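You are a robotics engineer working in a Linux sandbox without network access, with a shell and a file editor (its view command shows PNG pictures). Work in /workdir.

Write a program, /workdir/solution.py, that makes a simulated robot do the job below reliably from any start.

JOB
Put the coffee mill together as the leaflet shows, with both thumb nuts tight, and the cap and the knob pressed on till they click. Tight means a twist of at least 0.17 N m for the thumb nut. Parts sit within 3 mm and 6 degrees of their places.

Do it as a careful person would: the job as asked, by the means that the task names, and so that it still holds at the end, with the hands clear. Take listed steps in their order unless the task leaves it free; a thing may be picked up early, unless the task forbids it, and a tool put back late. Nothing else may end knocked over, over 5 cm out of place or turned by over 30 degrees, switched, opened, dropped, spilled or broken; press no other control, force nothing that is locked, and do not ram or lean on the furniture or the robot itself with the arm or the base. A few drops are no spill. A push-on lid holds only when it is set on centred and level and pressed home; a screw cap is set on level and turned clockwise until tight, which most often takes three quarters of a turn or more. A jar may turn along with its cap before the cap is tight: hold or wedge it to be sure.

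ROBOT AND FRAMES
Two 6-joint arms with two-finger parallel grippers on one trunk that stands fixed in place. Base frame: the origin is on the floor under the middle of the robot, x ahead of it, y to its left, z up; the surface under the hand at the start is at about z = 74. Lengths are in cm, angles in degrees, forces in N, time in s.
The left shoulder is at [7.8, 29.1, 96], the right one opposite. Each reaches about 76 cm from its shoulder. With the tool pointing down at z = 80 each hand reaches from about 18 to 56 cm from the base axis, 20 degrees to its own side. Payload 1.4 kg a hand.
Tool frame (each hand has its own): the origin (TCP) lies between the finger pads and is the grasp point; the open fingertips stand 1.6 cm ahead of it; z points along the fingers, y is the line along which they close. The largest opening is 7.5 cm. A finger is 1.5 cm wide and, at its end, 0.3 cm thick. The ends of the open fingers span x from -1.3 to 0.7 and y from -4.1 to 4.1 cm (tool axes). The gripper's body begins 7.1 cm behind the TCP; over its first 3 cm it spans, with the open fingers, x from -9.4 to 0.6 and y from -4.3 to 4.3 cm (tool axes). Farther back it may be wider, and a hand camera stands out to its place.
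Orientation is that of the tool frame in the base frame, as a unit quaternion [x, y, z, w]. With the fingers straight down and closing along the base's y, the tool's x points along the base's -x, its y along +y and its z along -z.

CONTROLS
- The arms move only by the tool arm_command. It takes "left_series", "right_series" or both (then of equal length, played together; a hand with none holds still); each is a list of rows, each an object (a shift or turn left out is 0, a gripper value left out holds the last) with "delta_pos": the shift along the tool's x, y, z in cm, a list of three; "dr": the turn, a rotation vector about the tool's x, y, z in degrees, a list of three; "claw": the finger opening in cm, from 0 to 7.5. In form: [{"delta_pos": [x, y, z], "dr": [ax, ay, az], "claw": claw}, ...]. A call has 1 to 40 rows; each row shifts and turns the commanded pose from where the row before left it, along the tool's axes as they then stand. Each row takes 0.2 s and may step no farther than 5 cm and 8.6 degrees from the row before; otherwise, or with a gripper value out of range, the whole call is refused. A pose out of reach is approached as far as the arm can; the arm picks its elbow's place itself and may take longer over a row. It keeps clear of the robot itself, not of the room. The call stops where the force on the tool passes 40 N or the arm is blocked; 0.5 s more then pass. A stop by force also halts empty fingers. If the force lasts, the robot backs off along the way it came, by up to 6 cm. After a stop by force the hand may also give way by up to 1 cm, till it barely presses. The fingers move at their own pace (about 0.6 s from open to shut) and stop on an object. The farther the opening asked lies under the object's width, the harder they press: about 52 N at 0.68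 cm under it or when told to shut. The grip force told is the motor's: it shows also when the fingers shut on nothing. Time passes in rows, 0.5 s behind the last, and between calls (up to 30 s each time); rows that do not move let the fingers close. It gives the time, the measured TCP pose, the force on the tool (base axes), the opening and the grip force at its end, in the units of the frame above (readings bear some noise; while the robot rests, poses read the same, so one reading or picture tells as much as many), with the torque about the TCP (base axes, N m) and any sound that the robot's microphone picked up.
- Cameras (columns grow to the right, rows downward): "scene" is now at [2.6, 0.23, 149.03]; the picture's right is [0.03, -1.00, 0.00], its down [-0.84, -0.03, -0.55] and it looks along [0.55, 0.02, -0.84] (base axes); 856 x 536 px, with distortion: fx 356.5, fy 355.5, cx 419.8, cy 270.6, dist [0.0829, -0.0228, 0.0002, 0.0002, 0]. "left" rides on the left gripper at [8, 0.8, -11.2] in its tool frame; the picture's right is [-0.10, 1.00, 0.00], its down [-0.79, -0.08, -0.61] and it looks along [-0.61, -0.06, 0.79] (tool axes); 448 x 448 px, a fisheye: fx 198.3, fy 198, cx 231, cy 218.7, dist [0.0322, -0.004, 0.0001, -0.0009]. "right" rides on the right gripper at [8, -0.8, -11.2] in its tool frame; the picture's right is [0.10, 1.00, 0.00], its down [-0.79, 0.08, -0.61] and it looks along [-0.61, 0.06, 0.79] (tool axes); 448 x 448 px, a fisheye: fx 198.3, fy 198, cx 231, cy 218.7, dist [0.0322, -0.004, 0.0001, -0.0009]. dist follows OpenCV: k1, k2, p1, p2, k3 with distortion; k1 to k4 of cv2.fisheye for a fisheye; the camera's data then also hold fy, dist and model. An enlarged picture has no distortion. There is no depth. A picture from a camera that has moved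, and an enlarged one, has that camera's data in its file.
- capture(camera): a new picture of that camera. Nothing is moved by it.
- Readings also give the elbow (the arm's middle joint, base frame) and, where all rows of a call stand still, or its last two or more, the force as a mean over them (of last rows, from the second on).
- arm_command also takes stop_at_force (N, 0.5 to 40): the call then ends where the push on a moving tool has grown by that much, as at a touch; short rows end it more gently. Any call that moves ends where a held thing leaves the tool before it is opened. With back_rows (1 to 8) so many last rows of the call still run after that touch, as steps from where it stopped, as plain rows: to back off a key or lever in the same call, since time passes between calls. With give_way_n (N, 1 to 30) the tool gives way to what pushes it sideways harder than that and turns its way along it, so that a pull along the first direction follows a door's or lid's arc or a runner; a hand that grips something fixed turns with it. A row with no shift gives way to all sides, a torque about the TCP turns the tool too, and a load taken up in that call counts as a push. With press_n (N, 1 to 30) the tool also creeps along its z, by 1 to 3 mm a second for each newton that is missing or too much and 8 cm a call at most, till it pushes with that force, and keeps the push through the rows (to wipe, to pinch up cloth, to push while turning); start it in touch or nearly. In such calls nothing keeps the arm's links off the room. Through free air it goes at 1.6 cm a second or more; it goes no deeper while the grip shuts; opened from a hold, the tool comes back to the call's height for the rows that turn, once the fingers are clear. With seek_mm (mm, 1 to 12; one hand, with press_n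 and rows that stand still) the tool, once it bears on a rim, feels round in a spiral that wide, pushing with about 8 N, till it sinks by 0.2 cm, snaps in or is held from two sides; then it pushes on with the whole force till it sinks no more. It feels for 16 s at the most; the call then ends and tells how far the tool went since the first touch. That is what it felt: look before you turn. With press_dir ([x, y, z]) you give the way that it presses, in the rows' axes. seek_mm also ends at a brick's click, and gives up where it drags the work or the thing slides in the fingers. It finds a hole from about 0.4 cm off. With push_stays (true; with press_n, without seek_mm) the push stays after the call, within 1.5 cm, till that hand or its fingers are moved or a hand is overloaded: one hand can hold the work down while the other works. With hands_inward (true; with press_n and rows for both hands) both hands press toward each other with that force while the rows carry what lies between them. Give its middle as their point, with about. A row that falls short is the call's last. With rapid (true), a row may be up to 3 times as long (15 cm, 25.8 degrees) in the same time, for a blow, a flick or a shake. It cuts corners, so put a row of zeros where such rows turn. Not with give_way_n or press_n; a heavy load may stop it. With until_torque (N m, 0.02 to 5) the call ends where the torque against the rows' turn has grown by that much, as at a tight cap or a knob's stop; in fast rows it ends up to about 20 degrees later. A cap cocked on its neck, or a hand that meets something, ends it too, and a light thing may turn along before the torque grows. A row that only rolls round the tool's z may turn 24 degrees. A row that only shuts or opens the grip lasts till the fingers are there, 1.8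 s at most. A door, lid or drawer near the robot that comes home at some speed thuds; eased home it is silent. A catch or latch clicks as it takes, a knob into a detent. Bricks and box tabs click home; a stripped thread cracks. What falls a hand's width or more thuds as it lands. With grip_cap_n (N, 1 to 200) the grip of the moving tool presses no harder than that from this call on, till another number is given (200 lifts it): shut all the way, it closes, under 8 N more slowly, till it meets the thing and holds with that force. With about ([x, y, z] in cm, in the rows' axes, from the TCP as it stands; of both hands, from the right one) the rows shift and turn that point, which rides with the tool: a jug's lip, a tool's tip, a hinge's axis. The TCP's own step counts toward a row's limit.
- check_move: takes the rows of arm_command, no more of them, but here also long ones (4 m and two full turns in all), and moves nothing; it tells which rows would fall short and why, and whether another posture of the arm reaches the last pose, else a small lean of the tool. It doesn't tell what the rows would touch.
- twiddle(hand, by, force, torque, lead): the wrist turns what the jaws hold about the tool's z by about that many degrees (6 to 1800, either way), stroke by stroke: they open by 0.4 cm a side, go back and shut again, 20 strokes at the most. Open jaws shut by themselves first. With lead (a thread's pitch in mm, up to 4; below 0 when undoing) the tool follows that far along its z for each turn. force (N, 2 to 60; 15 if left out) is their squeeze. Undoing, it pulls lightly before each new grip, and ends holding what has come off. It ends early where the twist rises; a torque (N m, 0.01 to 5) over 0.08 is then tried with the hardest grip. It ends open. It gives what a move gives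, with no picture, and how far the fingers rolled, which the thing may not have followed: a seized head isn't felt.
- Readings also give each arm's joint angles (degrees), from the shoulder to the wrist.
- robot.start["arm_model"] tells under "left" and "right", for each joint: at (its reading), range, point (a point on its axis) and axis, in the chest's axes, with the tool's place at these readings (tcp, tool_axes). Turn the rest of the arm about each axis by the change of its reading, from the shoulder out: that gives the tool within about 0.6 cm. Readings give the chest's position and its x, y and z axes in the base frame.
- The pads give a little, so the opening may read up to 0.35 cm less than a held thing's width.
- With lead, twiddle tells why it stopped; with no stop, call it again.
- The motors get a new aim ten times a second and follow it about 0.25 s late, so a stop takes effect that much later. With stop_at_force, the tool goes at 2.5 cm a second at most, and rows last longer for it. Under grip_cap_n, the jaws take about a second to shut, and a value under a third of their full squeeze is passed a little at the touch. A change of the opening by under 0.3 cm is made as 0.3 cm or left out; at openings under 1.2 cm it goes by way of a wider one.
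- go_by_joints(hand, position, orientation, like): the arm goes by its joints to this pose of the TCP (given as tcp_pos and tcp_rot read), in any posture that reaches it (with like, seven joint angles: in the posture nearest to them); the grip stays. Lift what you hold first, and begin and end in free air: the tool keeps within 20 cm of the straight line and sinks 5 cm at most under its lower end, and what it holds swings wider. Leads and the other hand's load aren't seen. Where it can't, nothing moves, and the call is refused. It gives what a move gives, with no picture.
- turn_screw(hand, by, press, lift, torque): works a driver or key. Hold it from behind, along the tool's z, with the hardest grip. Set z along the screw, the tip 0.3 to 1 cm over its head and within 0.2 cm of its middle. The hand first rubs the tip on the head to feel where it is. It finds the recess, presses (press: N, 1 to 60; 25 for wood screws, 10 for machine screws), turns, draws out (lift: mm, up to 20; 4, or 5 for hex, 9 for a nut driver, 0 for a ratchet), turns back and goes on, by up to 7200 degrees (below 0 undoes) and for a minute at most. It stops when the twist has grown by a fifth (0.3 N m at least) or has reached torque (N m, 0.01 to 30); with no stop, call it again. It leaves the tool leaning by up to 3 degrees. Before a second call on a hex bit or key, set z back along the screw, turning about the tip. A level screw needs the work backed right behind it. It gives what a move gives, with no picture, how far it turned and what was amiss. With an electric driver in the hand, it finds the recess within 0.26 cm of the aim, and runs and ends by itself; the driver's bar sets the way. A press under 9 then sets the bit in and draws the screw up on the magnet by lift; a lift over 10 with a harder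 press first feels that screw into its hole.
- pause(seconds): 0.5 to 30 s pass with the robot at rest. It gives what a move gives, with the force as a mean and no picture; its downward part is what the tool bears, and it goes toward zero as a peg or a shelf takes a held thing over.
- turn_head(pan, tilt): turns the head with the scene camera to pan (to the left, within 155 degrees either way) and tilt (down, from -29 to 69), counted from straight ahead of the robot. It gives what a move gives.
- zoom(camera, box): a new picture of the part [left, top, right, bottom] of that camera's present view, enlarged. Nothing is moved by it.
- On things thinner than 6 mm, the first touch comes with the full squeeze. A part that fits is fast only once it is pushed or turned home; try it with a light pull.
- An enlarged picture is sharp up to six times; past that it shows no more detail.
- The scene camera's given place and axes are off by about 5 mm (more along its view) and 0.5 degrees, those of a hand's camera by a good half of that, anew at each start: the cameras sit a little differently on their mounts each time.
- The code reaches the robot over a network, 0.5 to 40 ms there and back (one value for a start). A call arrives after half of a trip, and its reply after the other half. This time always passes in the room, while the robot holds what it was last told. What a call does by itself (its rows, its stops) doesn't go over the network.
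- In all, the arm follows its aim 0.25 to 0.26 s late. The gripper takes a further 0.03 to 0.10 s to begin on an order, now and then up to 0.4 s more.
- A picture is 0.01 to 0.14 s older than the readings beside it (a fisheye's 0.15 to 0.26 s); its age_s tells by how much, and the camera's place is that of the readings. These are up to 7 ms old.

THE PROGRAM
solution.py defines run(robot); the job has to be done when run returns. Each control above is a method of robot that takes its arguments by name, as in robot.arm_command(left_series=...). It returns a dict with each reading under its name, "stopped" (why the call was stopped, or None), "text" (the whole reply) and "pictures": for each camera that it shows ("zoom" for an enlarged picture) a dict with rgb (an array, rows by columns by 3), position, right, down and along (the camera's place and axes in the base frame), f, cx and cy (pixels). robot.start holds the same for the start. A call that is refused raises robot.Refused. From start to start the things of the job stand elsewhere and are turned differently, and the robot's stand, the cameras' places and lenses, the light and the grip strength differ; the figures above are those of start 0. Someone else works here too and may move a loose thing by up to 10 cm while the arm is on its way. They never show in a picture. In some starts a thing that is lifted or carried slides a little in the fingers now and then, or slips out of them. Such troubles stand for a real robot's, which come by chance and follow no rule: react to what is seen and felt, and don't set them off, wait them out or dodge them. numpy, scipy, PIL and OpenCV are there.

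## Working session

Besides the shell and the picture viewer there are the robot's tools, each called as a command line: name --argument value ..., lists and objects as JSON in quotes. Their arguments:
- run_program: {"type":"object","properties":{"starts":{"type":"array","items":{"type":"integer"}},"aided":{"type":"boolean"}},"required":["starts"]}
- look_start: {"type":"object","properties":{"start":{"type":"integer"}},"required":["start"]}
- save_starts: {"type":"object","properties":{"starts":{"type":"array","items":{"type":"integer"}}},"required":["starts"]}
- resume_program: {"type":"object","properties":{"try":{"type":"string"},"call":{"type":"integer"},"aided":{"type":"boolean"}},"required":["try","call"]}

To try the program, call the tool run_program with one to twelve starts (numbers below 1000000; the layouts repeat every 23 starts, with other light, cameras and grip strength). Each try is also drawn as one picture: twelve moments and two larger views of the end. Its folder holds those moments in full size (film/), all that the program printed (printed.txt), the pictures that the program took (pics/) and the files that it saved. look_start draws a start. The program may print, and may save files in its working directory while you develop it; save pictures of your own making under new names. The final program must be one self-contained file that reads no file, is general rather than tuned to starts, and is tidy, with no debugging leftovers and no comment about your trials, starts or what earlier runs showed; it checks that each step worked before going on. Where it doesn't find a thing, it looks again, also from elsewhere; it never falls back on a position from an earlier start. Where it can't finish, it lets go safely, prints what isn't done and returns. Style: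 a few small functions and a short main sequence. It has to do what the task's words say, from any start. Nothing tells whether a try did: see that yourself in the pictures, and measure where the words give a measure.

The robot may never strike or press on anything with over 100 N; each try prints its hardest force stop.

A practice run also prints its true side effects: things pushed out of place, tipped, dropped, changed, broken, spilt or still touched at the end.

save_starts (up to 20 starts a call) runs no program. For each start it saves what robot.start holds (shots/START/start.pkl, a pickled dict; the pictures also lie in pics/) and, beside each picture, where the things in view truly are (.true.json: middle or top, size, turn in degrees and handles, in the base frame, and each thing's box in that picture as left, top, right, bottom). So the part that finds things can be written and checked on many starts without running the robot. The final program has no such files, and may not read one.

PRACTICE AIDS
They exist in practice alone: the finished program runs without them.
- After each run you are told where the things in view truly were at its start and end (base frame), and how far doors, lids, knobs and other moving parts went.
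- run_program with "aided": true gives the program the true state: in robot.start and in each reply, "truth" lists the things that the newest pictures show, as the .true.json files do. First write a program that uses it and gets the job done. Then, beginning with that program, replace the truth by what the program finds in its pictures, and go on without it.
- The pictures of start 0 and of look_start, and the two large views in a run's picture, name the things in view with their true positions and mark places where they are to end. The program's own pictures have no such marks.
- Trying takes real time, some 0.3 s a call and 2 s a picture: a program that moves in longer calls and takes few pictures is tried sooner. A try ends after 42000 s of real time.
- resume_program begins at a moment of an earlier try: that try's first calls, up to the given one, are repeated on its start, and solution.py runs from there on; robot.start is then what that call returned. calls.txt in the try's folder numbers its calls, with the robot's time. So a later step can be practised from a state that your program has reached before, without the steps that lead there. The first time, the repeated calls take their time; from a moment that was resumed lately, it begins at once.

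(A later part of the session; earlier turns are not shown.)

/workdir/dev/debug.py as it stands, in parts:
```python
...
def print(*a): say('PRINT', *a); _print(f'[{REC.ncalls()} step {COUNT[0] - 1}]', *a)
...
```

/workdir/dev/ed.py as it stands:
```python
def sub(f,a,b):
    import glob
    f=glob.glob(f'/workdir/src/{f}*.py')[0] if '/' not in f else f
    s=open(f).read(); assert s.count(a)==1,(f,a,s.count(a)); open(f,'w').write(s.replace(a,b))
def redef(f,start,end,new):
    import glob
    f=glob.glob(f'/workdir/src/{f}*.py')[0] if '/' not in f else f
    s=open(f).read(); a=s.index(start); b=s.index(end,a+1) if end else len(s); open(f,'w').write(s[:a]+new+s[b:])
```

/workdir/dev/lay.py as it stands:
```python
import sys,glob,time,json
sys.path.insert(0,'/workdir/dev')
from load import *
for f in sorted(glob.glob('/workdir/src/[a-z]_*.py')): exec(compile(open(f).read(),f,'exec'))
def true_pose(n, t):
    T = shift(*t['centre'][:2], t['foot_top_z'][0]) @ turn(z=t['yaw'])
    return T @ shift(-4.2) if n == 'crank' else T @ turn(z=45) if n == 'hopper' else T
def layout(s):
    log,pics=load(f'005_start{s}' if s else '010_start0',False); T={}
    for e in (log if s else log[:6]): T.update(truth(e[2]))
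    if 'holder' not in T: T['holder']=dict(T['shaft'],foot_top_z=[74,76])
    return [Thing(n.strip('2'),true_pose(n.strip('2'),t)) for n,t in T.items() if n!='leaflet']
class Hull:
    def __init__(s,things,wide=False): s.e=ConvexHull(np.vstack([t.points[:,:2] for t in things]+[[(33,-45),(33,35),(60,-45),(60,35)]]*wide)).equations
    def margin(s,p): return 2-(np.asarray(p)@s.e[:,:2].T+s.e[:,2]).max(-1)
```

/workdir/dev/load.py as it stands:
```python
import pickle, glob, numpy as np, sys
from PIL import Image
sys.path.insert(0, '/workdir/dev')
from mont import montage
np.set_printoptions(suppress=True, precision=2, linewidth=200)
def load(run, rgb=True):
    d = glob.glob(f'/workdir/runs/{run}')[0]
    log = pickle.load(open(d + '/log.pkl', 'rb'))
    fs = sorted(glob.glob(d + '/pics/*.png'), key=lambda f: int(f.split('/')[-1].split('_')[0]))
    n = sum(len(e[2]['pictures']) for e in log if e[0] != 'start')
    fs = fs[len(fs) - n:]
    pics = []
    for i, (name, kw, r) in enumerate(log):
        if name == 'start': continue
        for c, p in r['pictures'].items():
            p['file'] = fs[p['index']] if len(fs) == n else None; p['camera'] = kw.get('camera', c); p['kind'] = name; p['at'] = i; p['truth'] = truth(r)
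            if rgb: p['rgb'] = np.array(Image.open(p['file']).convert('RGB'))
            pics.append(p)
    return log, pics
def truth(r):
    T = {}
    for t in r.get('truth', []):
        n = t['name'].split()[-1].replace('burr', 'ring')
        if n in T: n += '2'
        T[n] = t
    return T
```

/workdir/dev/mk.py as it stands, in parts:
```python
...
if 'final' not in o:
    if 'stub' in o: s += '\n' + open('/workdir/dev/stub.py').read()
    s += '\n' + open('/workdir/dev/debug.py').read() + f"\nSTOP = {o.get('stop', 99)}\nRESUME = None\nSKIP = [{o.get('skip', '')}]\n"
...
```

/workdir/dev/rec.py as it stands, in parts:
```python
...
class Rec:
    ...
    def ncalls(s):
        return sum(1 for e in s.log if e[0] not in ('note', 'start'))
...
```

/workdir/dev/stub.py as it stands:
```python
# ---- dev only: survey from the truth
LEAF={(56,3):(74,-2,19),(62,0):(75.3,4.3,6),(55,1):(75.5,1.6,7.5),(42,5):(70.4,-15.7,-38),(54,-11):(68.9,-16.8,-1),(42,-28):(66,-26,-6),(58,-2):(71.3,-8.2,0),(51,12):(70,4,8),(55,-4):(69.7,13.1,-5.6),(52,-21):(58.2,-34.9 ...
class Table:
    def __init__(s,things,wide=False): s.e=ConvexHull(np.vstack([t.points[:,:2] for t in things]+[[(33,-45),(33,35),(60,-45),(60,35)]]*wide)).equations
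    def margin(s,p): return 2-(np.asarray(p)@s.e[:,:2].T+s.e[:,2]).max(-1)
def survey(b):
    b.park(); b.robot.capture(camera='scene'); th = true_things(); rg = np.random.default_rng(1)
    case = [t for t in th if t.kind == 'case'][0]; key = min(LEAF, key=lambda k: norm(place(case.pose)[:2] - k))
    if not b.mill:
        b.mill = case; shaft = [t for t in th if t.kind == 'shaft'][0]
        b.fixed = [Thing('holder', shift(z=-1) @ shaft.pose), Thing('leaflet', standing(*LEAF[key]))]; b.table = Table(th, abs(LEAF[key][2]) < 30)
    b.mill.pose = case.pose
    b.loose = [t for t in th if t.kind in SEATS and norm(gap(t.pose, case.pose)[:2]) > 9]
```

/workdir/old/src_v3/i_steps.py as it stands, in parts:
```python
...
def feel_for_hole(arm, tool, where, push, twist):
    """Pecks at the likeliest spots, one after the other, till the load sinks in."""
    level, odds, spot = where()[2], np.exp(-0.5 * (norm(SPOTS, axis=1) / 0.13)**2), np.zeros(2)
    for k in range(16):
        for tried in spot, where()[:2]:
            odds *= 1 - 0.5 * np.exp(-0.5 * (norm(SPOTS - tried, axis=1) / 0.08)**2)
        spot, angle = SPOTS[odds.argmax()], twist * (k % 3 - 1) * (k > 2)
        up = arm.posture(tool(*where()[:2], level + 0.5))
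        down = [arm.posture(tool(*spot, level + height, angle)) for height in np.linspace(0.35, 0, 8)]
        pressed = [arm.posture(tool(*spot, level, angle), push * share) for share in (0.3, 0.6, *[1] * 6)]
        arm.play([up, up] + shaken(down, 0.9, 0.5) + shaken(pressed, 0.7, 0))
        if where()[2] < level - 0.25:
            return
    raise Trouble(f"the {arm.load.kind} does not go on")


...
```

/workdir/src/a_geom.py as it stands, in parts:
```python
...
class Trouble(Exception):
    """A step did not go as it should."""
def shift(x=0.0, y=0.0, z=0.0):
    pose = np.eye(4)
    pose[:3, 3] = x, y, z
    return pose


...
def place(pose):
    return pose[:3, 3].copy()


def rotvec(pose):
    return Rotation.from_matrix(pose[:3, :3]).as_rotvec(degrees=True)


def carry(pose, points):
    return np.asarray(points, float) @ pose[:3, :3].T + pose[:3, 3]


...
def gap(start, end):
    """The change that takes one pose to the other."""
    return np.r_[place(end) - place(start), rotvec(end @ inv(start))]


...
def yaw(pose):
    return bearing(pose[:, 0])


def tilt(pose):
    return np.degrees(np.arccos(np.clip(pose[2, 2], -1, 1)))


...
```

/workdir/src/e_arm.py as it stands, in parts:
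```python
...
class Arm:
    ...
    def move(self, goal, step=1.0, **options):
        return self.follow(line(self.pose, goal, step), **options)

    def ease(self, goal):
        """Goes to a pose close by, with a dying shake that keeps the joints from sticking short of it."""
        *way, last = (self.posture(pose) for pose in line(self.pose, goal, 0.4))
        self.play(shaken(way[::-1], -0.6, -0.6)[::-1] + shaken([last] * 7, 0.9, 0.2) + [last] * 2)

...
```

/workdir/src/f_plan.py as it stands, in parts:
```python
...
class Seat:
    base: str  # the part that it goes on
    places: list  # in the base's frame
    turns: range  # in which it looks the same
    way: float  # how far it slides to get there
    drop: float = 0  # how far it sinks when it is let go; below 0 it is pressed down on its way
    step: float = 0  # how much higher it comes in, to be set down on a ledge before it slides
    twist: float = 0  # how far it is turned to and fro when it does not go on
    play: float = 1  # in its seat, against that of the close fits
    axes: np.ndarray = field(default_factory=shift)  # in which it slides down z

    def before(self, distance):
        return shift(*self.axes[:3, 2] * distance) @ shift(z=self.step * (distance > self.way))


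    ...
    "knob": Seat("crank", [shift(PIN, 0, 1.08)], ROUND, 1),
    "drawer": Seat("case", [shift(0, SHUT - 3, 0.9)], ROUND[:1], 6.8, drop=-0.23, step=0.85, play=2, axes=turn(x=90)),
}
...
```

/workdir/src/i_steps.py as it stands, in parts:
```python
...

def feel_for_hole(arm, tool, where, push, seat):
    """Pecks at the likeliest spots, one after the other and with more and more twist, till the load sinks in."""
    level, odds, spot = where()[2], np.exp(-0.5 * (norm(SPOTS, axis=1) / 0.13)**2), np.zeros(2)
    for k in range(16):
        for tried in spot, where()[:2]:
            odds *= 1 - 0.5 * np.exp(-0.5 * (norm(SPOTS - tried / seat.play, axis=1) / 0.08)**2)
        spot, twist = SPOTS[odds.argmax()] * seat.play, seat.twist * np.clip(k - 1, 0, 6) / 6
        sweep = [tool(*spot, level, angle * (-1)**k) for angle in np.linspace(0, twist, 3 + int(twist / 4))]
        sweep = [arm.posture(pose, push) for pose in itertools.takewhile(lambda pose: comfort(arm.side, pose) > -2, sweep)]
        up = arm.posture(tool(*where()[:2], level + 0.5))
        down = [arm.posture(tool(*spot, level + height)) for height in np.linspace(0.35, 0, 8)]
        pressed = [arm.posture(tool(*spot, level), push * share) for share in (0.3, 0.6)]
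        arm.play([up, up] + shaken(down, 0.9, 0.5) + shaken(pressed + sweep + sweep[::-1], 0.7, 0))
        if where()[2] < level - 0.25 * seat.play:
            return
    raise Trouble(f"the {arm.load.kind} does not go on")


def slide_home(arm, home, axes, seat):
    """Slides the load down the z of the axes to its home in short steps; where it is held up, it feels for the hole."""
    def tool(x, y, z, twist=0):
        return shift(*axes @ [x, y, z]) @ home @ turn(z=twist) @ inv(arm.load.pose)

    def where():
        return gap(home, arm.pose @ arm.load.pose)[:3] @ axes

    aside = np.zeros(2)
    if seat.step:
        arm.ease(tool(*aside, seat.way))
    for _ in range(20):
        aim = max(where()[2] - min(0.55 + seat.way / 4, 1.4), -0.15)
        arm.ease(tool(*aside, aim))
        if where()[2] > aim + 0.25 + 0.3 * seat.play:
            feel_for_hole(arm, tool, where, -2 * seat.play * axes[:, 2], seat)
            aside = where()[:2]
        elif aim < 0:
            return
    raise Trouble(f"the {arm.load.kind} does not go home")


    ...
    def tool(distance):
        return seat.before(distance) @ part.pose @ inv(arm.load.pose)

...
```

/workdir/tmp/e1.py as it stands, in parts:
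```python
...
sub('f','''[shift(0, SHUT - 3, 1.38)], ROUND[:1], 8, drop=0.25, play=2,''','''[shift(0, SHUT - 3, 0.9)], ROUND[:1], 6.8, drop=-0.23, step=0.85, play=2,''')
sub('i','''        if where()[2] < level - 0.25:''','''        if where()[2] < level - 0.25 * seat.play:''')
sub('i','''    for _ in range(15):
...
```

View /tmp/m.png

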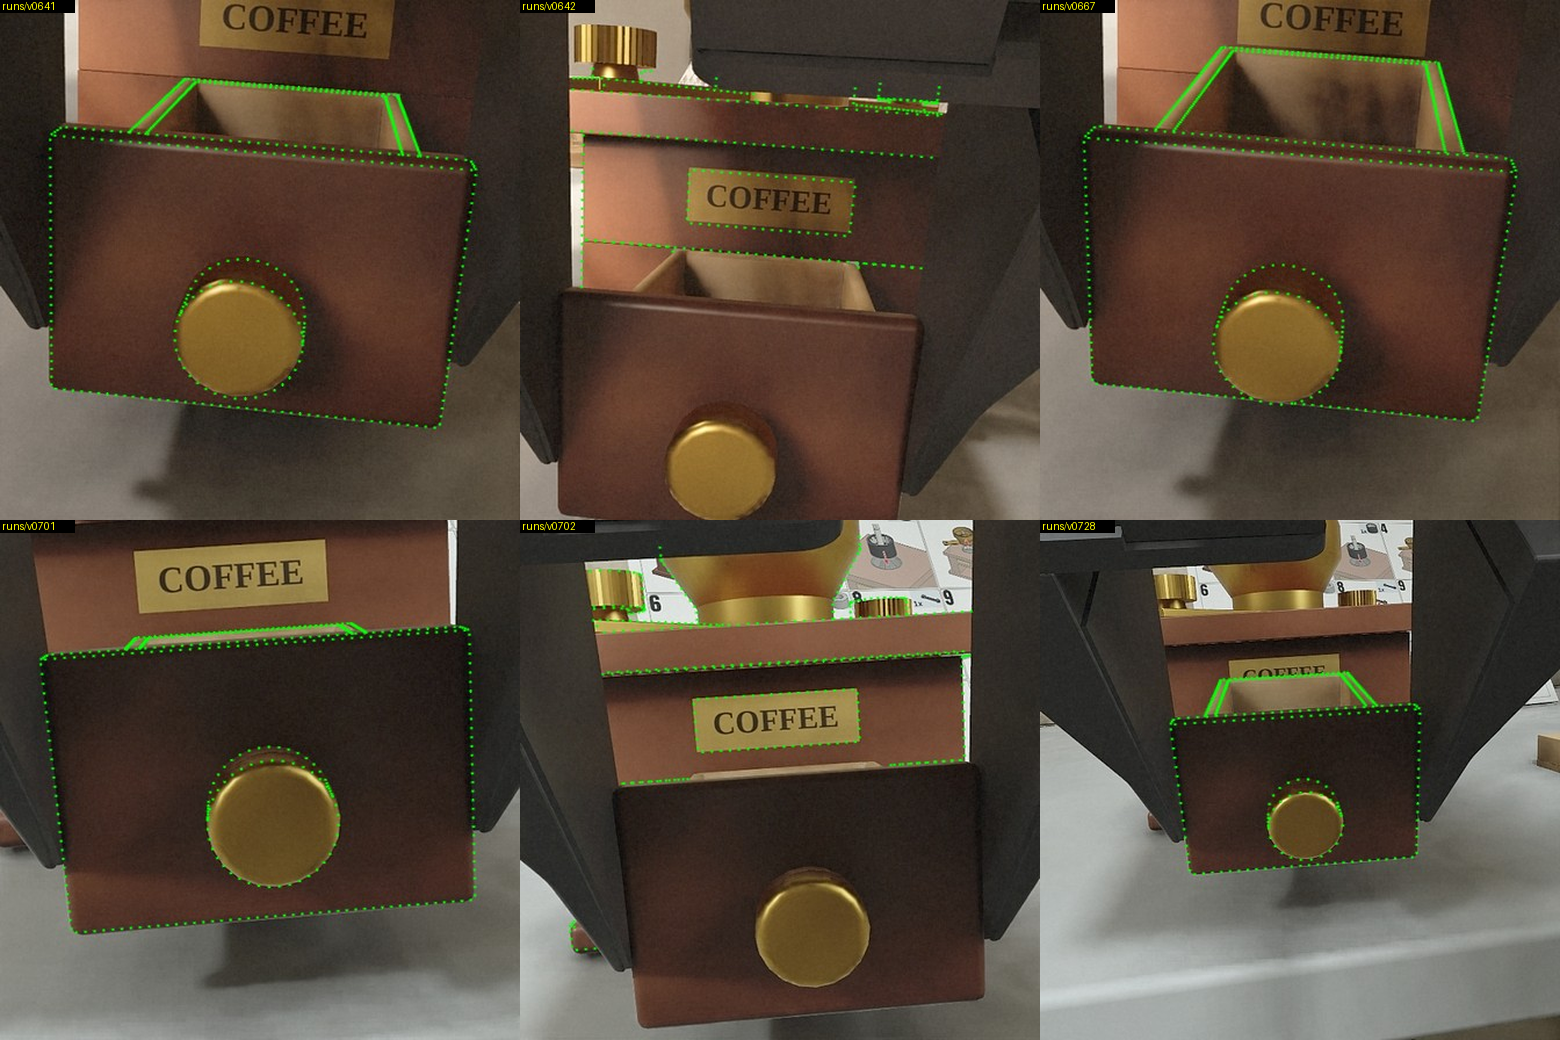

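```bash
cd /workdir && cat > tmp/e3.py <<'EOF'
import sys; sys.path.insert(0,'/workdir/dev')
from ed import *
sub('f','''    play: float = 1  # in its seat, against that of the close fits
''','')
sub('f','step=0.85, play=2,','step=0.85, twist=6,')
sub('i','SPOTS - tried / seat.play,','SPOTS - tried,')
sub('i','SPOTS[odds.argmax()] * seat.play, seat.twist','SPOTS[odds.argmax()], most_twist')
sub('i','def feel_for_hole(arm, tool, where, push, seat):','def feel_for_hole(arm, tool, where, push, most_twist):')
sub('i','level - 0.25 * seat.play:','level - 0.25:')
sub('i','''    for _ in range(20):
        aim = max(where()[2] - min(0.55 + seat.way / 4, 1.4), -0.15)
        arm.ease(tool(*aside, aim))
        if where()[2] > aim + 0.25 + 0.3 * seat.play:
            feel_for_hole(arm, tool, where, -2 * seat.play * axes[:, 2], seat)
''','''    for _ in range(25):
        aim = max(where()[2] - min(0.55 + seat.way / 4, 1), -0.15)
        arm.ease(tool(*aside, aim))
        if where()[2] > aim + 0.55:
            feel_for_hole(arm, tool, where, -2 * axes[:, 2], seat.twist)
''')
EOF
python tmp/e3.py; cat dev/mk.py; sed -n 80,140p dev/debug.py | cut -c1-260
```

```text
"""mk.py [final] [stub] [stop=K] [resume=RUN:K] [extra=file]: builds solution.py"""
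import sys, glob, pickle, base64, zlib
o = dict((a.split('=') + [1])[:2] for a in sys.argv[1:])
s = ''.join(open(f).read() for f in sorted(glob.glob('/workdir/src/[a-z]_*.py')))
if 'final' not in o:
    if 'stub' in o: s += '\n' + open('/workdir/dev/stub.py').read()
    s += '\n' + open('/workdir/dev/debug.py').read() + f"\nSTOP = {o.get('stop', 99)}\nRESUME = None\nSKIP = [{o.get('skip', '')}]\n"
    if 'resume' in o:
        run, k = o['resume'].split(':'); st = pickle.load(open(glob.glob(f'/workdir/runs/{run}*')[0] + '/states.pkl', 'rb'))[int(k)]
        s += f"RESUME = {k}, pickle.loads(zlib.decompress(base64.b64decode({base64.b64encode(zlib.compress(pickle.dumps(st)))!r})))\n"; print('resume at call', st['call'])
    if 'extra' in o: s += open(o['extra']).read()
open('/workdir/solution.py', 'w').write(s); compile(s, 'solution', 'exec')
def surveyed(r, bench):
    if 'overview' not in LAST: return
    p = LAST['overview']; im = p.rgb.copy(); REC.note('overview', pose=p.pose, things=[plain(t) for t in bench.things], call=REC.ncalls()); cv2.imwrite(f'o{REC.ncalls():04d}.png', im[..., ::-1])
    for u in p.pixels(outline([s for t in bench.things for s in t.shapes], place(p.pose), .3)[0]): cv2.circle(im, tuple(u.astype(int)), 0, (0, 255, 0), -1)
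    cv2.imwrite(f's{REC.ncalls():04d}.jpg', im[..., ::-1])
    say('SURVEY', *[f'{t.kind}({t.pose[0, 3]:.1f},{t.pose[1, 3]:.1f}' + (f' LYING {bearing(t.pose[:, 2]):.0f})' if lying(t) else f',{yaw(t.pose):.0f})' if t.kind in TURNS else ')') for t in bench.things], 'missing', bench.missing(LARGE + SMALL))
wrap_fn('survey', after=surveyed)
wrap_fn('learn_arms', after=lambda r, b: (say('skew', place(b.skew)), tell_truth()))
def state(bench):
    return dict(call=REC.ncalls(), errors=dict(ERRORS), bench={k: v for k, v in vars(bench).items() if k not in ('robot', 'arms', 'mill', 'loose', 'fixed', 'table', 'doubted', 'tried', 'heard')}, mill=plain(bench.mill), loose=[plain(t) for t in bench.loose], f
                arms={s: {k: v for k, v in vars(a).items() if k not in ('robot', 'heard', 'load')} for s, a in bench.arms.items()},
                lens={c: {k: (v if k != 'rgb' else v.shape) for k, v in p.items()} for c, p in REC.start['pictures'].items()})
_attempt, _run, _print, COUNT = attempt, run, print, [0]
def print(*a): say('PRINT', *a); _print(f'[{REC.ncalls()} step {COUNT[0] - 1}]', *a)
def attempt(bench, *step):
    global BENCH
    BENCH = bench; k = COUNT[0]; COUNT[0] += 1
    if RESUME and k < RESUME[0] or k > STOP or k in SKIP: return True
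    if RESUME and k == RESUME[0]:
        st = RESUME[1]; ERRORS.update(st['errors']); vars(bench).update(st['bench']); bench.mill, bench.loose, bench.fixed = unplain(st['mill']), [*map(unplain, st['loose'])], [*map(unplain, st['fixed'])]
        bench.table = Table.__new__(Table); vars(bench.table).update(st['table'])
        for s, a in bench.arms.items(): vars(a).update(st['arms'][s])
    say('STEP', k, STEPS[k][0])
    if bench.mill: STATES[k] = state(bench)
    return _attempt(bench, *step)
STATES = {}
def run(robot):
    global REC
    REC = Rec(robot); t0 = time.time()
    if RESUME:
        REC.base = RESUME[1]['call']; REC.start['pictures'] = {c: dict(p, rgb=np.zeros(p['rgb'], np.uint8)) for c, p in RESUME[1]['lens'].items()}
    try: _run(REC)
    except Exception: print(traceback.format_exc()[-500:])
    finally:
        open('log.txt', 'w').write('\n'.join(LOG) + '\n'); pickle.dump(REC.log, open('log.pkl', 'wb')); pickle.dump(STATES, open('states.pkl', 'wb'))
        _print('real', round(time.time() - t0), 'cpu', round(time.process_time()), 'MB', __import__('resource').getrusage(0).ru_maxrss // 1000, 'feels', sum('FEEL' in l for l in LOG))
```

```bash
cd /workdir && grep -c "seat.play\|play=" src/*.py | grep -v ":0"; cat > tmp/drawer.py <<'EOF'

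import os
N = int((re.findall(r'start(\d+)', os.getcwd()) or [0])[0])
if N >= 400:
    SKIP = list(range(2, 16)); BIAS = [0, 0.3, -0.3, 0.5, -0.5, 0]
    _slide, _put_on = slide_home, put_on
    def slide_home(arm, home, axes, seat):
        b = BIAS.pop(0) if BIAS else 0; n = REC.ncalls()
        try: _slide(arm, home @ shift(b), axes, seat)
        except Trouble: print('bias', b, 'FAILED'); raise
        print('bias', b, 'in after', REC.ncalls() - n)
        if BIAS:
            arm.move(home @ shift(y=-7.2, z=0.3) @ inv(arm.load.pose), 0.5); raise Trouble('again')
    def put_on(bench, arm):
        while True:
            try: return _put_on(bench, arm)
            except Trouble:
                if not BIAS or not arm.load: raise
EOF
python dev/mk.py extra=tmp/drawer.py
```

```text
(no output)
```

run_program --starts '[400,401,402,415]' --aided true

```text
start 400: the program ran to its end; ended at 740 s after 261 calls; force stops 0; side effects: none; picture: runs/046_start400/film.png
truly, at the start (base frame, cm): coffee mill case middle [52.3, -21.1, 79.7], turned -135.0 degrees; burr shaft middle [35.4, -16.3, 81.7], turned -134.0 degrees; ring burr middle [44.6, -7.6, 75.4], turned 99.0 degrees; bean hopper middle [65.7, -3.7, 76.3], turned -41.0 degrees; hopper lid middle [57.8, 7.0, 74.8], turned 71.0 degrees; steel spacer middle [25.8, -31.5, 74.5], turned -127.0 degrees; mill crank middle [33.0, -4.0, 75.0], turned 137.0 degrees; grounds drawer middle [41.4, 4.3, 76.2], turned 164.0 degrees; thumb nut middle [66.0, 15.4, 74.7], turned -41.0 degrees; thumb nut middle [51.1, 18.2, 74.7], turned -106.0 degrees; shaft cap middle [20.1, -30.6, 74.9], turned 79.0 degrees; crank knob middle [23.4, -16.9, 75.7], turned 95.0 degrees; shaft holder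 middle [35.4, -16.3, 75.0], turned -134.0 degrees
truly, at the end (base frame, cm): coffee mill case middle [48.1, 3.2, 79.7], turned -128.0 degrees; burr shaft middle [35.4, -16.3, 81.7], turned -134.0 degrees; ring burr middle [29.1, -9.0, 75.4], turned -80.0 degrees; bean hopper middle [38.1, -47.7, 76.3], turned -165.0 degrees; hopper lid middle [58.8, 12.1, 74.8], turned 70.0 degrees; steel spacer middle [25.8, -31.5, 74.5], turned -127.0 degrees; mill crank middle [33.0, -4.0, 75.0], turned 137.0 degrees; grounds drawer middle [46.4, 4.6, 77.4], turned -128.0 degrees; thumb nut middle [66.0, 15.4, 74.7], turned -41.0 degrees; thumb nut middle [51.1, 18.2, 74.7], turned -106.0 degrees; shaft cap middle [20.1, -30.6, 74.9], turned 79.0 degrees; crank knob middle [23.4, -16.9, 75.7], turned 95.0 degrees
[168 step 16] bias 0 FAILED
[196 step 16] bias 0.3 in after 23
[208 step 16] bias -0.3 in after 6
[220 step 16] bias 0.5 in after 6
[234 step 16] bias -0.5 in after 6
[246 step 16] bias 0 in after 6
real 771 cpu 94 MB 312 feels 4

start 401: the program ran to its end; ended at 622 s after 230 calls; force stops 0; side effects: none; picture: runs/046_start401/film.png
truly, at the start (base frame, cm): coffee mill case middle [57.3, -24.3, 79.7], turned -113.0 degrees; burr shaft middle [47.3, -6.6, 81.7], turned -59.0 degrees; ring burr middle [63.6, 6.2, 75.4], turned -99.0 degrees; bean hopper middle [52.9, 30.5, 76.3], turned -5.0 degrees; hopper lid middle [55.3, 47.2, 74.8], turned 21.0 degrees; steel spacer middle [37.4, -30.4, 74.5], turned 155.0 degrees; mill crank middle [32.6, -22.2, 75.0], turned 82.0 degrees; grounds drawer middle [35.4, 19.7, 76.2], turned -65.0 degrees; thumb nut middle [37.2, 34.7, 74.7], turned 37.0 degrees; thumb nut middle [41.4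, 40.7, 74.7], turned 115.0 degrees; shaft cap middle [52.9, 10.9, 74.9], turned 101.0 degrees; crank knob middle [32.8, 4.0, 75.7], turned 59.0 degrees; shaft holder middle [47.3, -6.6, 75.0], turned -59.0 degrees
truly, at the end (base frame, cm): coffee mill case middle [45.5, -24.5, 79.7], turned -150.0 degrees; burr shaft middle [47.3, -6.6, 81.7], turned -59.0 degrees; ring burr middle [63.6, 6.2, 75.4], turned -99.0 degrees; bean hopper middle [52.9, 30.5, 76.3], turned -5.0 degrees; hopper lid middle [55.3, 47.2, 74.8], turned 21.0 degrees; steel spacer middle [35.1, -35.9, 74.5], turned 126.0 degrees; mill crank middle [32.6, -22.2, 75.0], turned 82.0 degrees; grounds drawer middle [44.4, -22.6, 77.4], turned -150.0 degrees; thumb nut middle [37.2, 34.7, 74.7], turned 37.0 degrees; thumb nut middle [41.4, 40.7, 74.7], turned 115.0 degrees; shaft cap middle [52.9, 10.9, 74.9], turned 101.0 degrees; crank knob middle [32.8, 4.0, 75.7], turned 59.0 degrees
[60 step 1] Trouble: the fingers lost the case
[126 step 16] bias 0 in after 7
[140 step 16] bias 0.3 in after 7
[162 step 16] bias -0.3 in after 14
[178 step 16] bias 0.5 in after 7
[203 step 16] bias -0.5 FAILED
[214 step 16] bias 0 in after 6
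real 667 cpu 119 MB 349 feels 2

start 402: the program ran to its end; ended at 973 s after 319 calls; force stops 0; side effects: none; picture: runs/046_start402/film.png
truly, at the start (base frame, cm): coffee mill case middle [44.3, -28.1, 79.7], turned -92.0 degrees; burr shaft middle [52.7, -6.1, 81.7], turned -62.0 degrees; ring burr middle [44.3, 2.1, 75.4], turned -32.0 degrees; bean hopper middle [33.3, 15.3, 76.3], turned 80.0 degrees; hopper lid middle [39.1, 29.3, 74.8], turned -166.0 degrees; steel spacer middle [36.4, 0.4, 74.5], turned 124.0 degrees; mill crank middle [31.7, -11.7, 75.0], turned -84.0 degrees; grounds drawer middle [29.0, 40.9, 76.2], turned -118.0 degrees; thumb nut middle [26.8, 30.5, 74.7], turned -88.0 degrees; thumb nut middle [49.7, 38.8, 74.7], turned 159.0 degrees; shaft cap middle [49.6, 15.2, 74.9], turned -8.0 degrees; crank knob middle [28.8, -31.9, 75.7], turned -6.0 degrees; shaft holder middle [52.7, -6.1, 75.0], turned -62.0 degrees
truly, at the end (base frame, cm): coffee mill case middle [38.2, -13.3, 79.7], turned -24.0 degrees; burr shaft middle [52.7, -6.1, 81.7], turned -62.0 degrees; ring burr middle [44.3, 2.1, 75.4], turned -32.0 degrees; bean hopper middle [33.3, 15.3, 76.3], turned 80.0 degrees; hopper lid middle [39.1, 29.3, 74.8], turned -166.0 degrees; steel spacer middle [36.4, 0.4, 74.5], turned 124.0 degrees; mill crank middle [32.0, -51.0, 75.0], turned -120.0 degrees; grounds drawer middle [37.4, -15.4, 77.4], turned -24.0 degrees; thumb nut middle [26.8, 30.5, 74.7], turned -88.0 degrees; thumb nut middle [49.7, 38.8, 74.7], turned 159.0 degrees; shaft cap middle [49.6, 15.2, 74.9], turned -8.0 degrees; crank knob middle [28.5, -32.8, 75.3], turned -13.0 degrees
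[84 step 16] Trouble: the fingers did not close on the drawer
[95 step 16] closer drawer [32.1, 44.8, 76.1] tilt 0 axis 38 share 0.80
[98 step 16] Trouble: the drawer has been moved
[180 step 16] bias 0 in after 7
[197 step 16] bias 0.3 in after 11
[212 step 16] bias -0.3 in after 7
[228 step 16] bias 0.5 in after 7
[287 step 16] bias -0.5 FAILED
[304 step 16] bias 0 in after 12
real 1098 cpu 226 MB 356 feels 6

start 415: the program ran to its end; ended at 752 s after 244 calls; force stops 0; side effects: none; picture: runs/046_start415/film.png
truly, at the start (base frame, cm): coffee mill case middle [62.2, 0.0, 79.7], turned -180.0 degrees; burr shaft middle [47.1, -14.2, 81.7], turned -56.0 degrees; ring burr middle [48.6, -4.2, 75.4], turned -94.0 degrees; bean hopper middle [52.0, 23.3, 76.3], turned 87.0 degrees; hopper lid middle [51.2, 47.9, 74.8], turned -26.0 degrees; steel spacer middle [45.4, 8.3, 74.5], turned -171.0 degrees; mill crank middle [51.3, -28.3, 75.0], turned 103.0 degrees; grounds drawer middle [37.8, 18.6, 76.2], turned -158.0 degrees; thumb nut middle [64.5, 14.0, 74.7], turned 90.0 degrees; thumb nut middle [41.0, 0.3, 74.7], turned 132.0 degrees; shaft cap middle [36.1, -14.8, 74.9], turned 149.0 degrees; crank knob middle [40.4, -38.2, 75.7], turned -86.0 degrees; shaft holder middle [47.1, -14.2, 75.0], turned -56.0 degrees
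truly, at the end (base frame, cm): coffee mill case middle [49.5, 1.4, 79.7], turned -139.0 degrees; burr shaft middle [47.1, -14.2, 81.7], turned -56.0 degrees; ring burr middle [40.9, -26.9, 75.4], turned -154.0 degrees; bean hopper middle [52.0, 23.3, 76.3], turned 87.0 degrees; hopper lid middle [51.2, 47.9, 74.8], turned -26.0 degrees; steel spacer middle [38.0, 32.9, 74.5], turned 134.0 degrees; mill crank middle [51.3, -28.3, 75.0], turned 103.0 degrees; grounds drawer middle [48.0, 3.0, 77.4], turned -139.0 degrees; thumb nut middle [64.5, 14.0, 74.7], turned 90.0 degrees; thumb nut middle [34.1, -5.8, 74.7], turned 132.0 degrees; shaft cap middle [36.1, -14.8, 74.9], turned 149.0 degrees; crank knob middle [40.4, -38.2, 75.7], turned -86.0 degrees
[69 step 1] Trouble: the nut is not where it should be
[80 step 1] closer nut [34.2, -5.7, 74.7] tilt 0 axis 9 share 0.94
[118 step 16] bias 0 in after 7
[142 step 16] bias 0.3 FAILED
[154 step 16] bias -0.3 in after 7
[179 step 16] bias 0.5 FAILED
[211 step 16] bias -0.5 in after 26
[228 step 16] bias 0 in after 9
real 788 cpu 144 MB 336 feels 4
```

```bash
cd /workdir && for s in 400 415; do echo == $s; awk '/STEP 16/{f=1} /STEP 17/{f=0} f' runs/046_start$s/log.txt | grep  "see_load\|slide_home\|FEEL\|found\|PRINT\|watch . case" | cut -c1-100 | sed 's/  */ /g' | awk '/slide_home/{n++; if(n>3) next} !/slide_home/{n=0} {print}' | head -34; done
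```

```text
== 400
[128 370s] see_load l drawer 0.60 [ 0.01 -0.13 -0.01 -0.39 -0.11 0.37] 
[131 387s] watch l case 0.78 [ 0.42 -0.65 -0.49 -0.24 0.14 -0.63] [0.2, 0.7, 0.4, -0.6, 0.3, -0.9
[133 391s] watch l case 0.87 [-0.27 -0.03 -0.05 0.27 0.30 -0.28] [0.3, 1.1, 0.6, -1.5, 0.3, -0.9
[137 397s] see_load l drawer 0.82 [-0.25 0.20 -0.42 4.05 4.53 -0.08] 
[138 397s] watch l case 0.85 [-0.01 -0.04 0.09 -0.33 -0.46 -0.17] [0.3, 1.1, 0.5, -1.4, 0.3, -1.0
[144 413s] see_load l drawer 0.79 [ 0.09 -0.10 0.12 -0.76 -0.95 -0.33] 
[145 413s] watch l case 0.89 [ 0.36 -0.17 0.50 -2.60 -3.10 1.39] [0.3, 1.1, 0.5, -1.4, 0.3, -1.0
[148 421s] ease slide_home [-0.19 0.16 0.14 0.18 -0.01 -0.24]
[149 423s] ease slide_home [-0.88 0.62 -0.41 1.03 1.15 -0.27]
[149 423s] FEEL at [ 0.10 -0.54 7.20]
[151 432s] found at [0.01 0.30 6.74]
[152 434s] ease slide_home [-0.46 0.37 -0.47 0.94 1.12 0.21]
[152 434s] FEEL at [-0.00 -0.29 6.39]
[168 505s] PRINT bias 0 FAILED
[171 509s] see_load l drawer 0.62 [ 0.12 -0.04 0.10 -0.87 -1.25 0.15] 
[172 509s] watch l case 0.83 [ 0.73 -0.40 0.39 -2.25 -2.83 1.46] [0.3, 1.1, 0.5, -1.3, 0.3, -0.9
[174 515s] ease slide_home [0.07 0.15 0.05 0.25 0.09 0.20]
[175 518s] ease slide_home [-0.17 0.25 -0.27 0.66 0.53 0.58]
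[176 520s] ease slide_home [-0.22 0.29 -0.25 0.66 0.53 0.58]
[178 526s] FEEL at [-0.14 -0.28 4.65]
[186 560s] found at [-0.15 -0.08 4.39]
[187 563s] ease slide_home [-0.13 0.17 0.09 0.51 0.22 0.01]
[188 566s] ease slide_home [-0.29 0.32 0.18 0.75 0.57 0.09]
[189 568s] ease slide_home [-0.43 0.43 0.19 0.82 0.70 0.35]
[189 568s] FEEL at [-0.26 0.02 2.75]
[193 585s] found at [-0.18 0.21 2.49]
[194 588s] ease slide_home [ 0.11 0.07 0.02 0.26 -0.07 0.07]
[195 590s] ease slide_home [ 0.04 0.07 0.08 0.22 -0.17 0.09]
[196 593s] ease slide_home [ 0.09 0.02 0.10 0.18 -0.15 0.19]
[196 593s] PRINT bias 0.3 in after 23
[200 600s] see_load l drawer 0.65 [-0.06 0.02 0.13 -0.84 -1.07 0.20] 
[201 600s] watch l case 0.79 [ 0.14 -0.11 0.30 -1.64 -2.20 0.92] [0.2, 1.2, 0.6, -1.4, 0.2, -0.9
[203 606s] ease slide_home [ 0.25 -0.18 0.22 -0.29 -0.91 -0.23]
[204 609s] ease slide_home [ 0.29 -0.25 0.24 -0.43 -0.86 -0.17]
== 415
[102 327s] see_load l drawer 0.74 [ 0.01 0.09 -0.10 0.12 0.26 -0.21] 
[104 332s] watch l case 0.88 [-0.15 -0.93 -0.05 -0.41 0.10 -0.56] [0.1, 0.4, -0.2, -3.7, 1.2, -0.
[106 336s] watch l case 0.68 [ 0.10 0.20 0.08 -0.90 -0.73 0.24] [0.4, 0.4, -0.1, -3.8, 1.1, -0.
[109 342s] see_load l drawer 0.71 [ 0.04 0.01 0.04 -0.21 -0.40 0.27] 
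[110 342s] watch l case 0.97 [ 0.03 -0.14 0.12 -0.96 -0.95 -0.00] [0.4, 0.5, -0.1, -3.8, 0.9, -0.
[112 347s] ease slide_home [ 0.23 -0.07 0.21 -0.29 -0.49 -0.15]
[113 350s] ease slide_home [ 0.17 -0.08 0.22 -0.41 -0.46 -0.33]
[114 353s] ease slide_home [ 0.32 -0.18 0.23 -0.38 -0.42 -0.16]
[118 364s] PRINT bias 0 in after 7
[122 372s] see_load l drawer 0.73 [ 0.01 -0.02 0.02 -0.25 -0.26 -0.03] 
[123 372s] watch l case 0.97 [-0.02 -0.17 0.02 -0.51 -0.50 -0.09] [0.4, 0.7, -0.0, -3.7, 0.8, -0.
[125 377s] ease slide_home [ 0.05 0.06 0.25 -0.13 -0.27 -0.05]
[126 380s] ease slide_home [-0.62 0.83 0.04 1.19 1.24 0.03]
[126 380s] FEEL at [-0.06 -0.09 6.92]
[142 451s] PRINT bias 0.3 FAILED
[145 456s] see_load l drawer 0.71 [ 0.17 -0.14 0.36 -2.89 -3.73 0.05] 
[146 456s] watch l case 0.95 [ 0.21 -0.04 -0.01 -0.45 -0.26 0.44] [0.4, 0.8, 0.0, -3.7, 0.8, -0.3
[148 462s] ease slide_home [ 0.13 -0.24 0.30 -0.57 -0.53 -0.43]
[149 465s] ease slide_home [ 0.16 -0.27 0.32 -0.57 -0.40 -0.45]
[150 468s] ease slide_home [ 0.05 -0.26 0.36 -0.58 -0.14 -0.60]
[154 478s] PRINT bias -0.3 in after 7
[158 486s] see_load l drawer 0.70 [-0.05 -0.01 -0.04 -0.78 0.60 -0.17] 
[159 486s] watch l case 0.97 [-0.04 0.02 0.23 -1.42 -1.40 0.48] [0.3, 0.8, 0.1, -3.8, 0.7, -0.3
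[162 495s] ease slide_home [ 0.08 0.12 0.36 -0.04 -0.16 0.22]
[163 497s] ease slide_home [-0.60 0.86 0.14 1.19 1.51 0.37]
[163 497s] FEEL at [-0.11 -0.00 6.97]
[179 569s] PRINT bias 0.5 FAILED
[182 573s] see_load l drawer 0.76 [ 0.10 -0.11 0.36 -2.89 -2.45 0.04] 
[183 573s] watch l case 0.96 [ 0.19 0.02 0.09 -0.68 -0.56 0.20] [0.4, 0.8, 0.1, -3.8, 0.7, -0.3
[186 582s] ease slide_home [-0.22 -0.02 0.41 -0.01 0.51 -0.21]
[187 585s] ease slide_home [-0.83 0.53 0.31 0.67 1.64 0.07]
[187 585s] FEEL at [0.33 0.19 6.97]
[201 646s] found at [0.62 0.12 6.62]
[202 649s] ease slide_home [-0.07 0.09 -0.02 0.28 0.03 -0.06]
```

```bash
cd /workdir && cat > tmp/t29.py <<'EOF'
import sys; sys.path.insert(0,'/workdir/dev')
from lay import *
np.set_printoptions(suppress=True,precision=2,linewidth=200)
for d in sorted(glob.glob(f'/workdir/runs/{sys.argv[1]}/log.pkl')):
    log=pickle.load(open(d,'rb')); prev=None; n=0
    for i,(name,kw,r) in enumerate(log):
        n+=name not in('note','start')
        if name=='zoom' and 'truth' in r: last=truth(r)
        if name=='note' and kw['what']=='see':
            if kw['who']=='watch' and prev and prev['who']=='see_load' and kw['load'] and kw['load'][0]=='drawer' and norm(gap(prev['tool'],kw['tool']))<.3 and 'drawer' in last and 'case' in last:
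                D=kw['tool']@kw['load'][1]; t=last['drawer']; C=true_pose('case',last['case']); TD=true_pose('drawer',t)
                S=inv(kw['fit'])@D; P=inv(kw['thing'][1])@D
                print(d.split('/')[-2][4:],n,kw['side'][0],'lean',round(180-tilt(kw['tool'])),'seen nose',carry(S,(0,6.06,0)),'pitch',round(rotvec(S)[0],1),'| prior',carry(P,(0,6.06,0)),round(rotvec(P)[0],1),'| true mid',place(inv(C)@TD)[:2],round(t['centre'][2]-76.15,2),'foot',round(t['foot_top_z'][0]-74,2),'tilt',t['tilt'],'yaw',yaw(inv(C)@TD).round())
            prev=kw
EOF
python tmp/t29.py '046*'; python dev/calls.py 046_start400 133 150 | cut -c1-90
```

```text
start400 138 l lean 40 seen nose [ 0.08 -7.28  0.47] pitch -7.1 | prior [ 0.1  -7.27  0.49] -6.6 | true mid [  0.3 -12.8] 1.15 foot 0.6 tilt 5 yaw -0.0
start400 145 l lean 46 seen nose [ 0.06 -6.99  1.9 ] pitch -3.0 | prior [ 0.13 -6.72  1.91] 1.1 | true mid [  0.25 -12.59] 1.75 foot 1.5 tilt 2 yaw -0.0
start400 172 l lean 45 seen nose [-0.13 -7.51  2.  ] pitch -2.1 | prior [-0.08 -6.81  1.91] 1.5 | true mid [ -0.05 -13.29] 2.15 foot 1.2 tilt 8 yaw -1.0
start400 201 l lean 44 seen nose [-0.12 -7.13  2.07] pitch -1.4 | prior [-0.   -7.05  2.02] 1.3 | true mid [ -0.09 -12.88] 1.75 foot 1.5 tilt 2 yaw -1.0
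start400 213 l lean 42 seen nose [ 0.28 -6.78  1.94] pitch -1.4 | prior [ 0.19 -6.74  1.87] 0.4 | true mid [  0.09 -12.62] 1.75 foot 1.6 tilt 1 yaw -1.0
start400 225 l lean 42 seen nose [-0.2  -6.84  1.88] pitch -1.8 | prior [-0.21 -6.77  1.85] 0.3 | true mid [ -0.05 -12.6 ] 1.65 foot 1.5 tilt 1 yaw 0.0
start400 239 l lean 42 seen nose [ 0.01 -7.02  1.71] pitch -1.4 | prior [-0.03 -6.92  1.71] 0.1 | true mid [  0.07 -12.76] 1.55 foot 1.4 tilt 1 yaw 0.0
start401 116 l lean 35 seen nose [ 0.01 -7.14  1.76] pitch -1.7 | prior [-0.14 -6.88  1.74] 0.2 | true mid [  0.07 -13.09] 1.65 foot 1.5 tilt 1 yaw 0.0
start401 131 l lean 35 seen nose [ 0.09 -7.13  1.78] pitch -2.0 | prior [ 0.04 -6.88  1.66] -0.5 | true mid [  0.12 -13.  ] 1.65 foot 1.5 tilt 0 yaw 0.0
start401 145 l lean 36 seen nose [ 0.02 -6.93  1.16] pitch -4.3 | prior [ 0.08 -6.68  1.02] -2.7 | true mid [  0.02 -13.17] 1.35 foot 1.0 tilt 2 yaw 0.0
start401 167 l lean 39 seen nose [ 0.04 -7.08  2.18] pitch -0.1 | prior [-0.01 -6.94  2.1 ] 0.7 | true mid [  0.1  -13.22] 1.95 foot 1.7 tilt 2 yaw 0.0
start401 183 l lean 38 seen nose [-0.09 -6.83  1.78] pitch 0.6 | prior [-0.05 -6.87  1.75] -0.2 | true mid [ -0.02 -13.04] 1.65 foot 1.5 tilt 1 yaw 1.0
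start401 207 l lean 38 seen nose [-0.02 -7.09  2.14] pitch 1.4 | prior [-0.09 -7.05  2.15] 1.3 | true mid [  0.02 -13.17] 1.75 foot 1.4 tilt 3 yaw 1.0
start402 172 r lean 48 seen nose [ 0.26 -7.65  2.05] pitch -4.6 | prior [ 0.18 -6.95  2.  ] 0.5 | true mid [  0.11 -13.13] 1.85 foot 1.5 tilt 2 yaw 1.0
start402 185 r lean 48 seen nose [ 0.11 -7.42  1.82] pitch -4.9 | prior [ 0.04 -6.82  1.77] -0.1 | true mid [ -0.05 -12.98] 1.75 foot 1.5 tilt 1 yaw 1.0
start402 202 r lean 48 seen nose [-0.16 -6.97  1.97] pitch 3.5 | prior [-0.13 -7.05  1.96] 2.7 | true mid [  0.04 -12.94] 1.45 foot 1.2 tilt 2 yaw 2.0
start402 218 r lean 45 seen nose [-0.06 -6.94  2.1 ] pitch -0.3 | prior [-0.05 -6.8   2.09] 1.8 | true mid [  0.06 -12.72] 1.65 foot 1.5 tilt 1 yaw 1.0
start402 233 r lean 43 seen nose [-0.13 -6.66  2.03] pitch 0.7 | prior [-0.13 -6.67  2.  ] 1.8 | true mid [ -0.01 -12.54] 1.75 foot 1.5 tilt 2 yaw 1.0
start402 291 r lean 42 seen nose [ 0.26 -7.33  3.  ] pitch 6.2 | prior [ 0.01 -6.53  3.  ] 7.1 | true mid [  0.61 -13.41] 2.15 foot 1.3 tilt 7 yaw 3.0
start415 110 l lean 35 seen nose [-0.11 -7.03  1.79] pitch -0.8 | prior [-0.03 -6.94  1.75] 0.5 | true mid [ -0.16 -12.98] 1.65 foot 1.6 tilt 0 yaw -0.0
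start415 123 l lean 35 seen nose [-0.12 -6.89  1.93] pitch -0.3 | prior [-0.   -6.8   1.86] 0.4 | true mid [ -0.31 -12.85] 1.75 foot 1.6 tilt 1 yaw -0.0
start415 146 l lean 35 seen nose [ 0.12 -6.78  2.69] pitch 4.2 | prior [ 0.03 -6.63  2.62] 4.7 | true mid [  0.05 -12.9 ] 1.95 foot 1.4 tilt 5 yaw -1.0
start415 159 l lean 30 seen nose [ 0.01 -6.78  1.68] pitch -1.9 | prior [ 0.09 -6.87  1.67] 0.1 | true mid [ -0.02 -12.83] 1.55 foot 1.4 tilt 1 yaw -0.0
start415 183 l lean 30 seen nose [ 0.18 -6.79  2.49] pitch 2.8 | prior [ 0.04 -6.71  2.48] 3.7 | true mid [  0.12 -12.82] 1.85 foot 1.3 tilt 5 yaw -0.0
start415 216 l lean 26 seen nose [-0.21 -6.44  2.17] pitch 4.6 | prior [-0.19 -6.62  2.21] 5.1 | true mid [ -0.18 -12.7 ] 1.45 foot 0.7 tilt 7 yaw -0.0
133 watch case 0.87 [47.8, 3.3, 73.9] -130 [-0.3, -0.0, -0.1, 0.3, 0.3, -0.3]
134 l 13 [34.1, 14.6, 77.9] [0, 1, 0] 6.31 
135 l 10 [34.3, 14.3, 78.0] [3, 1, -2] 6.31 
137 see_load drawer 0.82 [37.7, 11.8, 75.2] -130 [-0.2, 0.2, -0.4, 4.0, 4.5, -0.1]
138 watch case 0.85 [48.0, 3.3, 74.1] -130 [-0.0, -0.0, 0.1, -0.3, -0.5, -0.2]
139 l 17 [34.2, 14.4, 77.4] [-2, 1, -1] 6.31 
140 l 11 [34.2, 14.3, 77.4] [-1, 2, 0] 6.31 
141 l 11 [34.2, 14.4, 77.4] [-2, 1, -3] 6.31 
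142 l 11 [34.3, 14.3, 77.5] [-4, 3, 1] 6.31 
143 l 11 [34.4, 14.3, 78.0] [0, 1, -1] 6.31 
144 see_load drawer 0.79 [38.1, 11.4, 75.8] -130 [0.1, -0.1, 0.1, -0.8, -0.9, -0.3]
145 watch case 0.89 [48.3, 3.2, 74.5] -128 [0.4, -0.2, 0.5, -2.6, -3.1, 1.4]
146 l 10 [34.8, 13.8, 78.0] [0, 0, -1] 6.31 
147 l 9 [34.8, 13.8, 78.1] [0, 0, 0] 6.31 
148 l 11 [34.9, 13.8, 77.3] [-3, 2, 4] 6.31 
149 l 11 [34.8, 13.8, 76.8] [-6, 4, 4] 6.31 
150 l 18 [34.8, 13.8, 77.4] [-2, 3, 0] 6.31 
```

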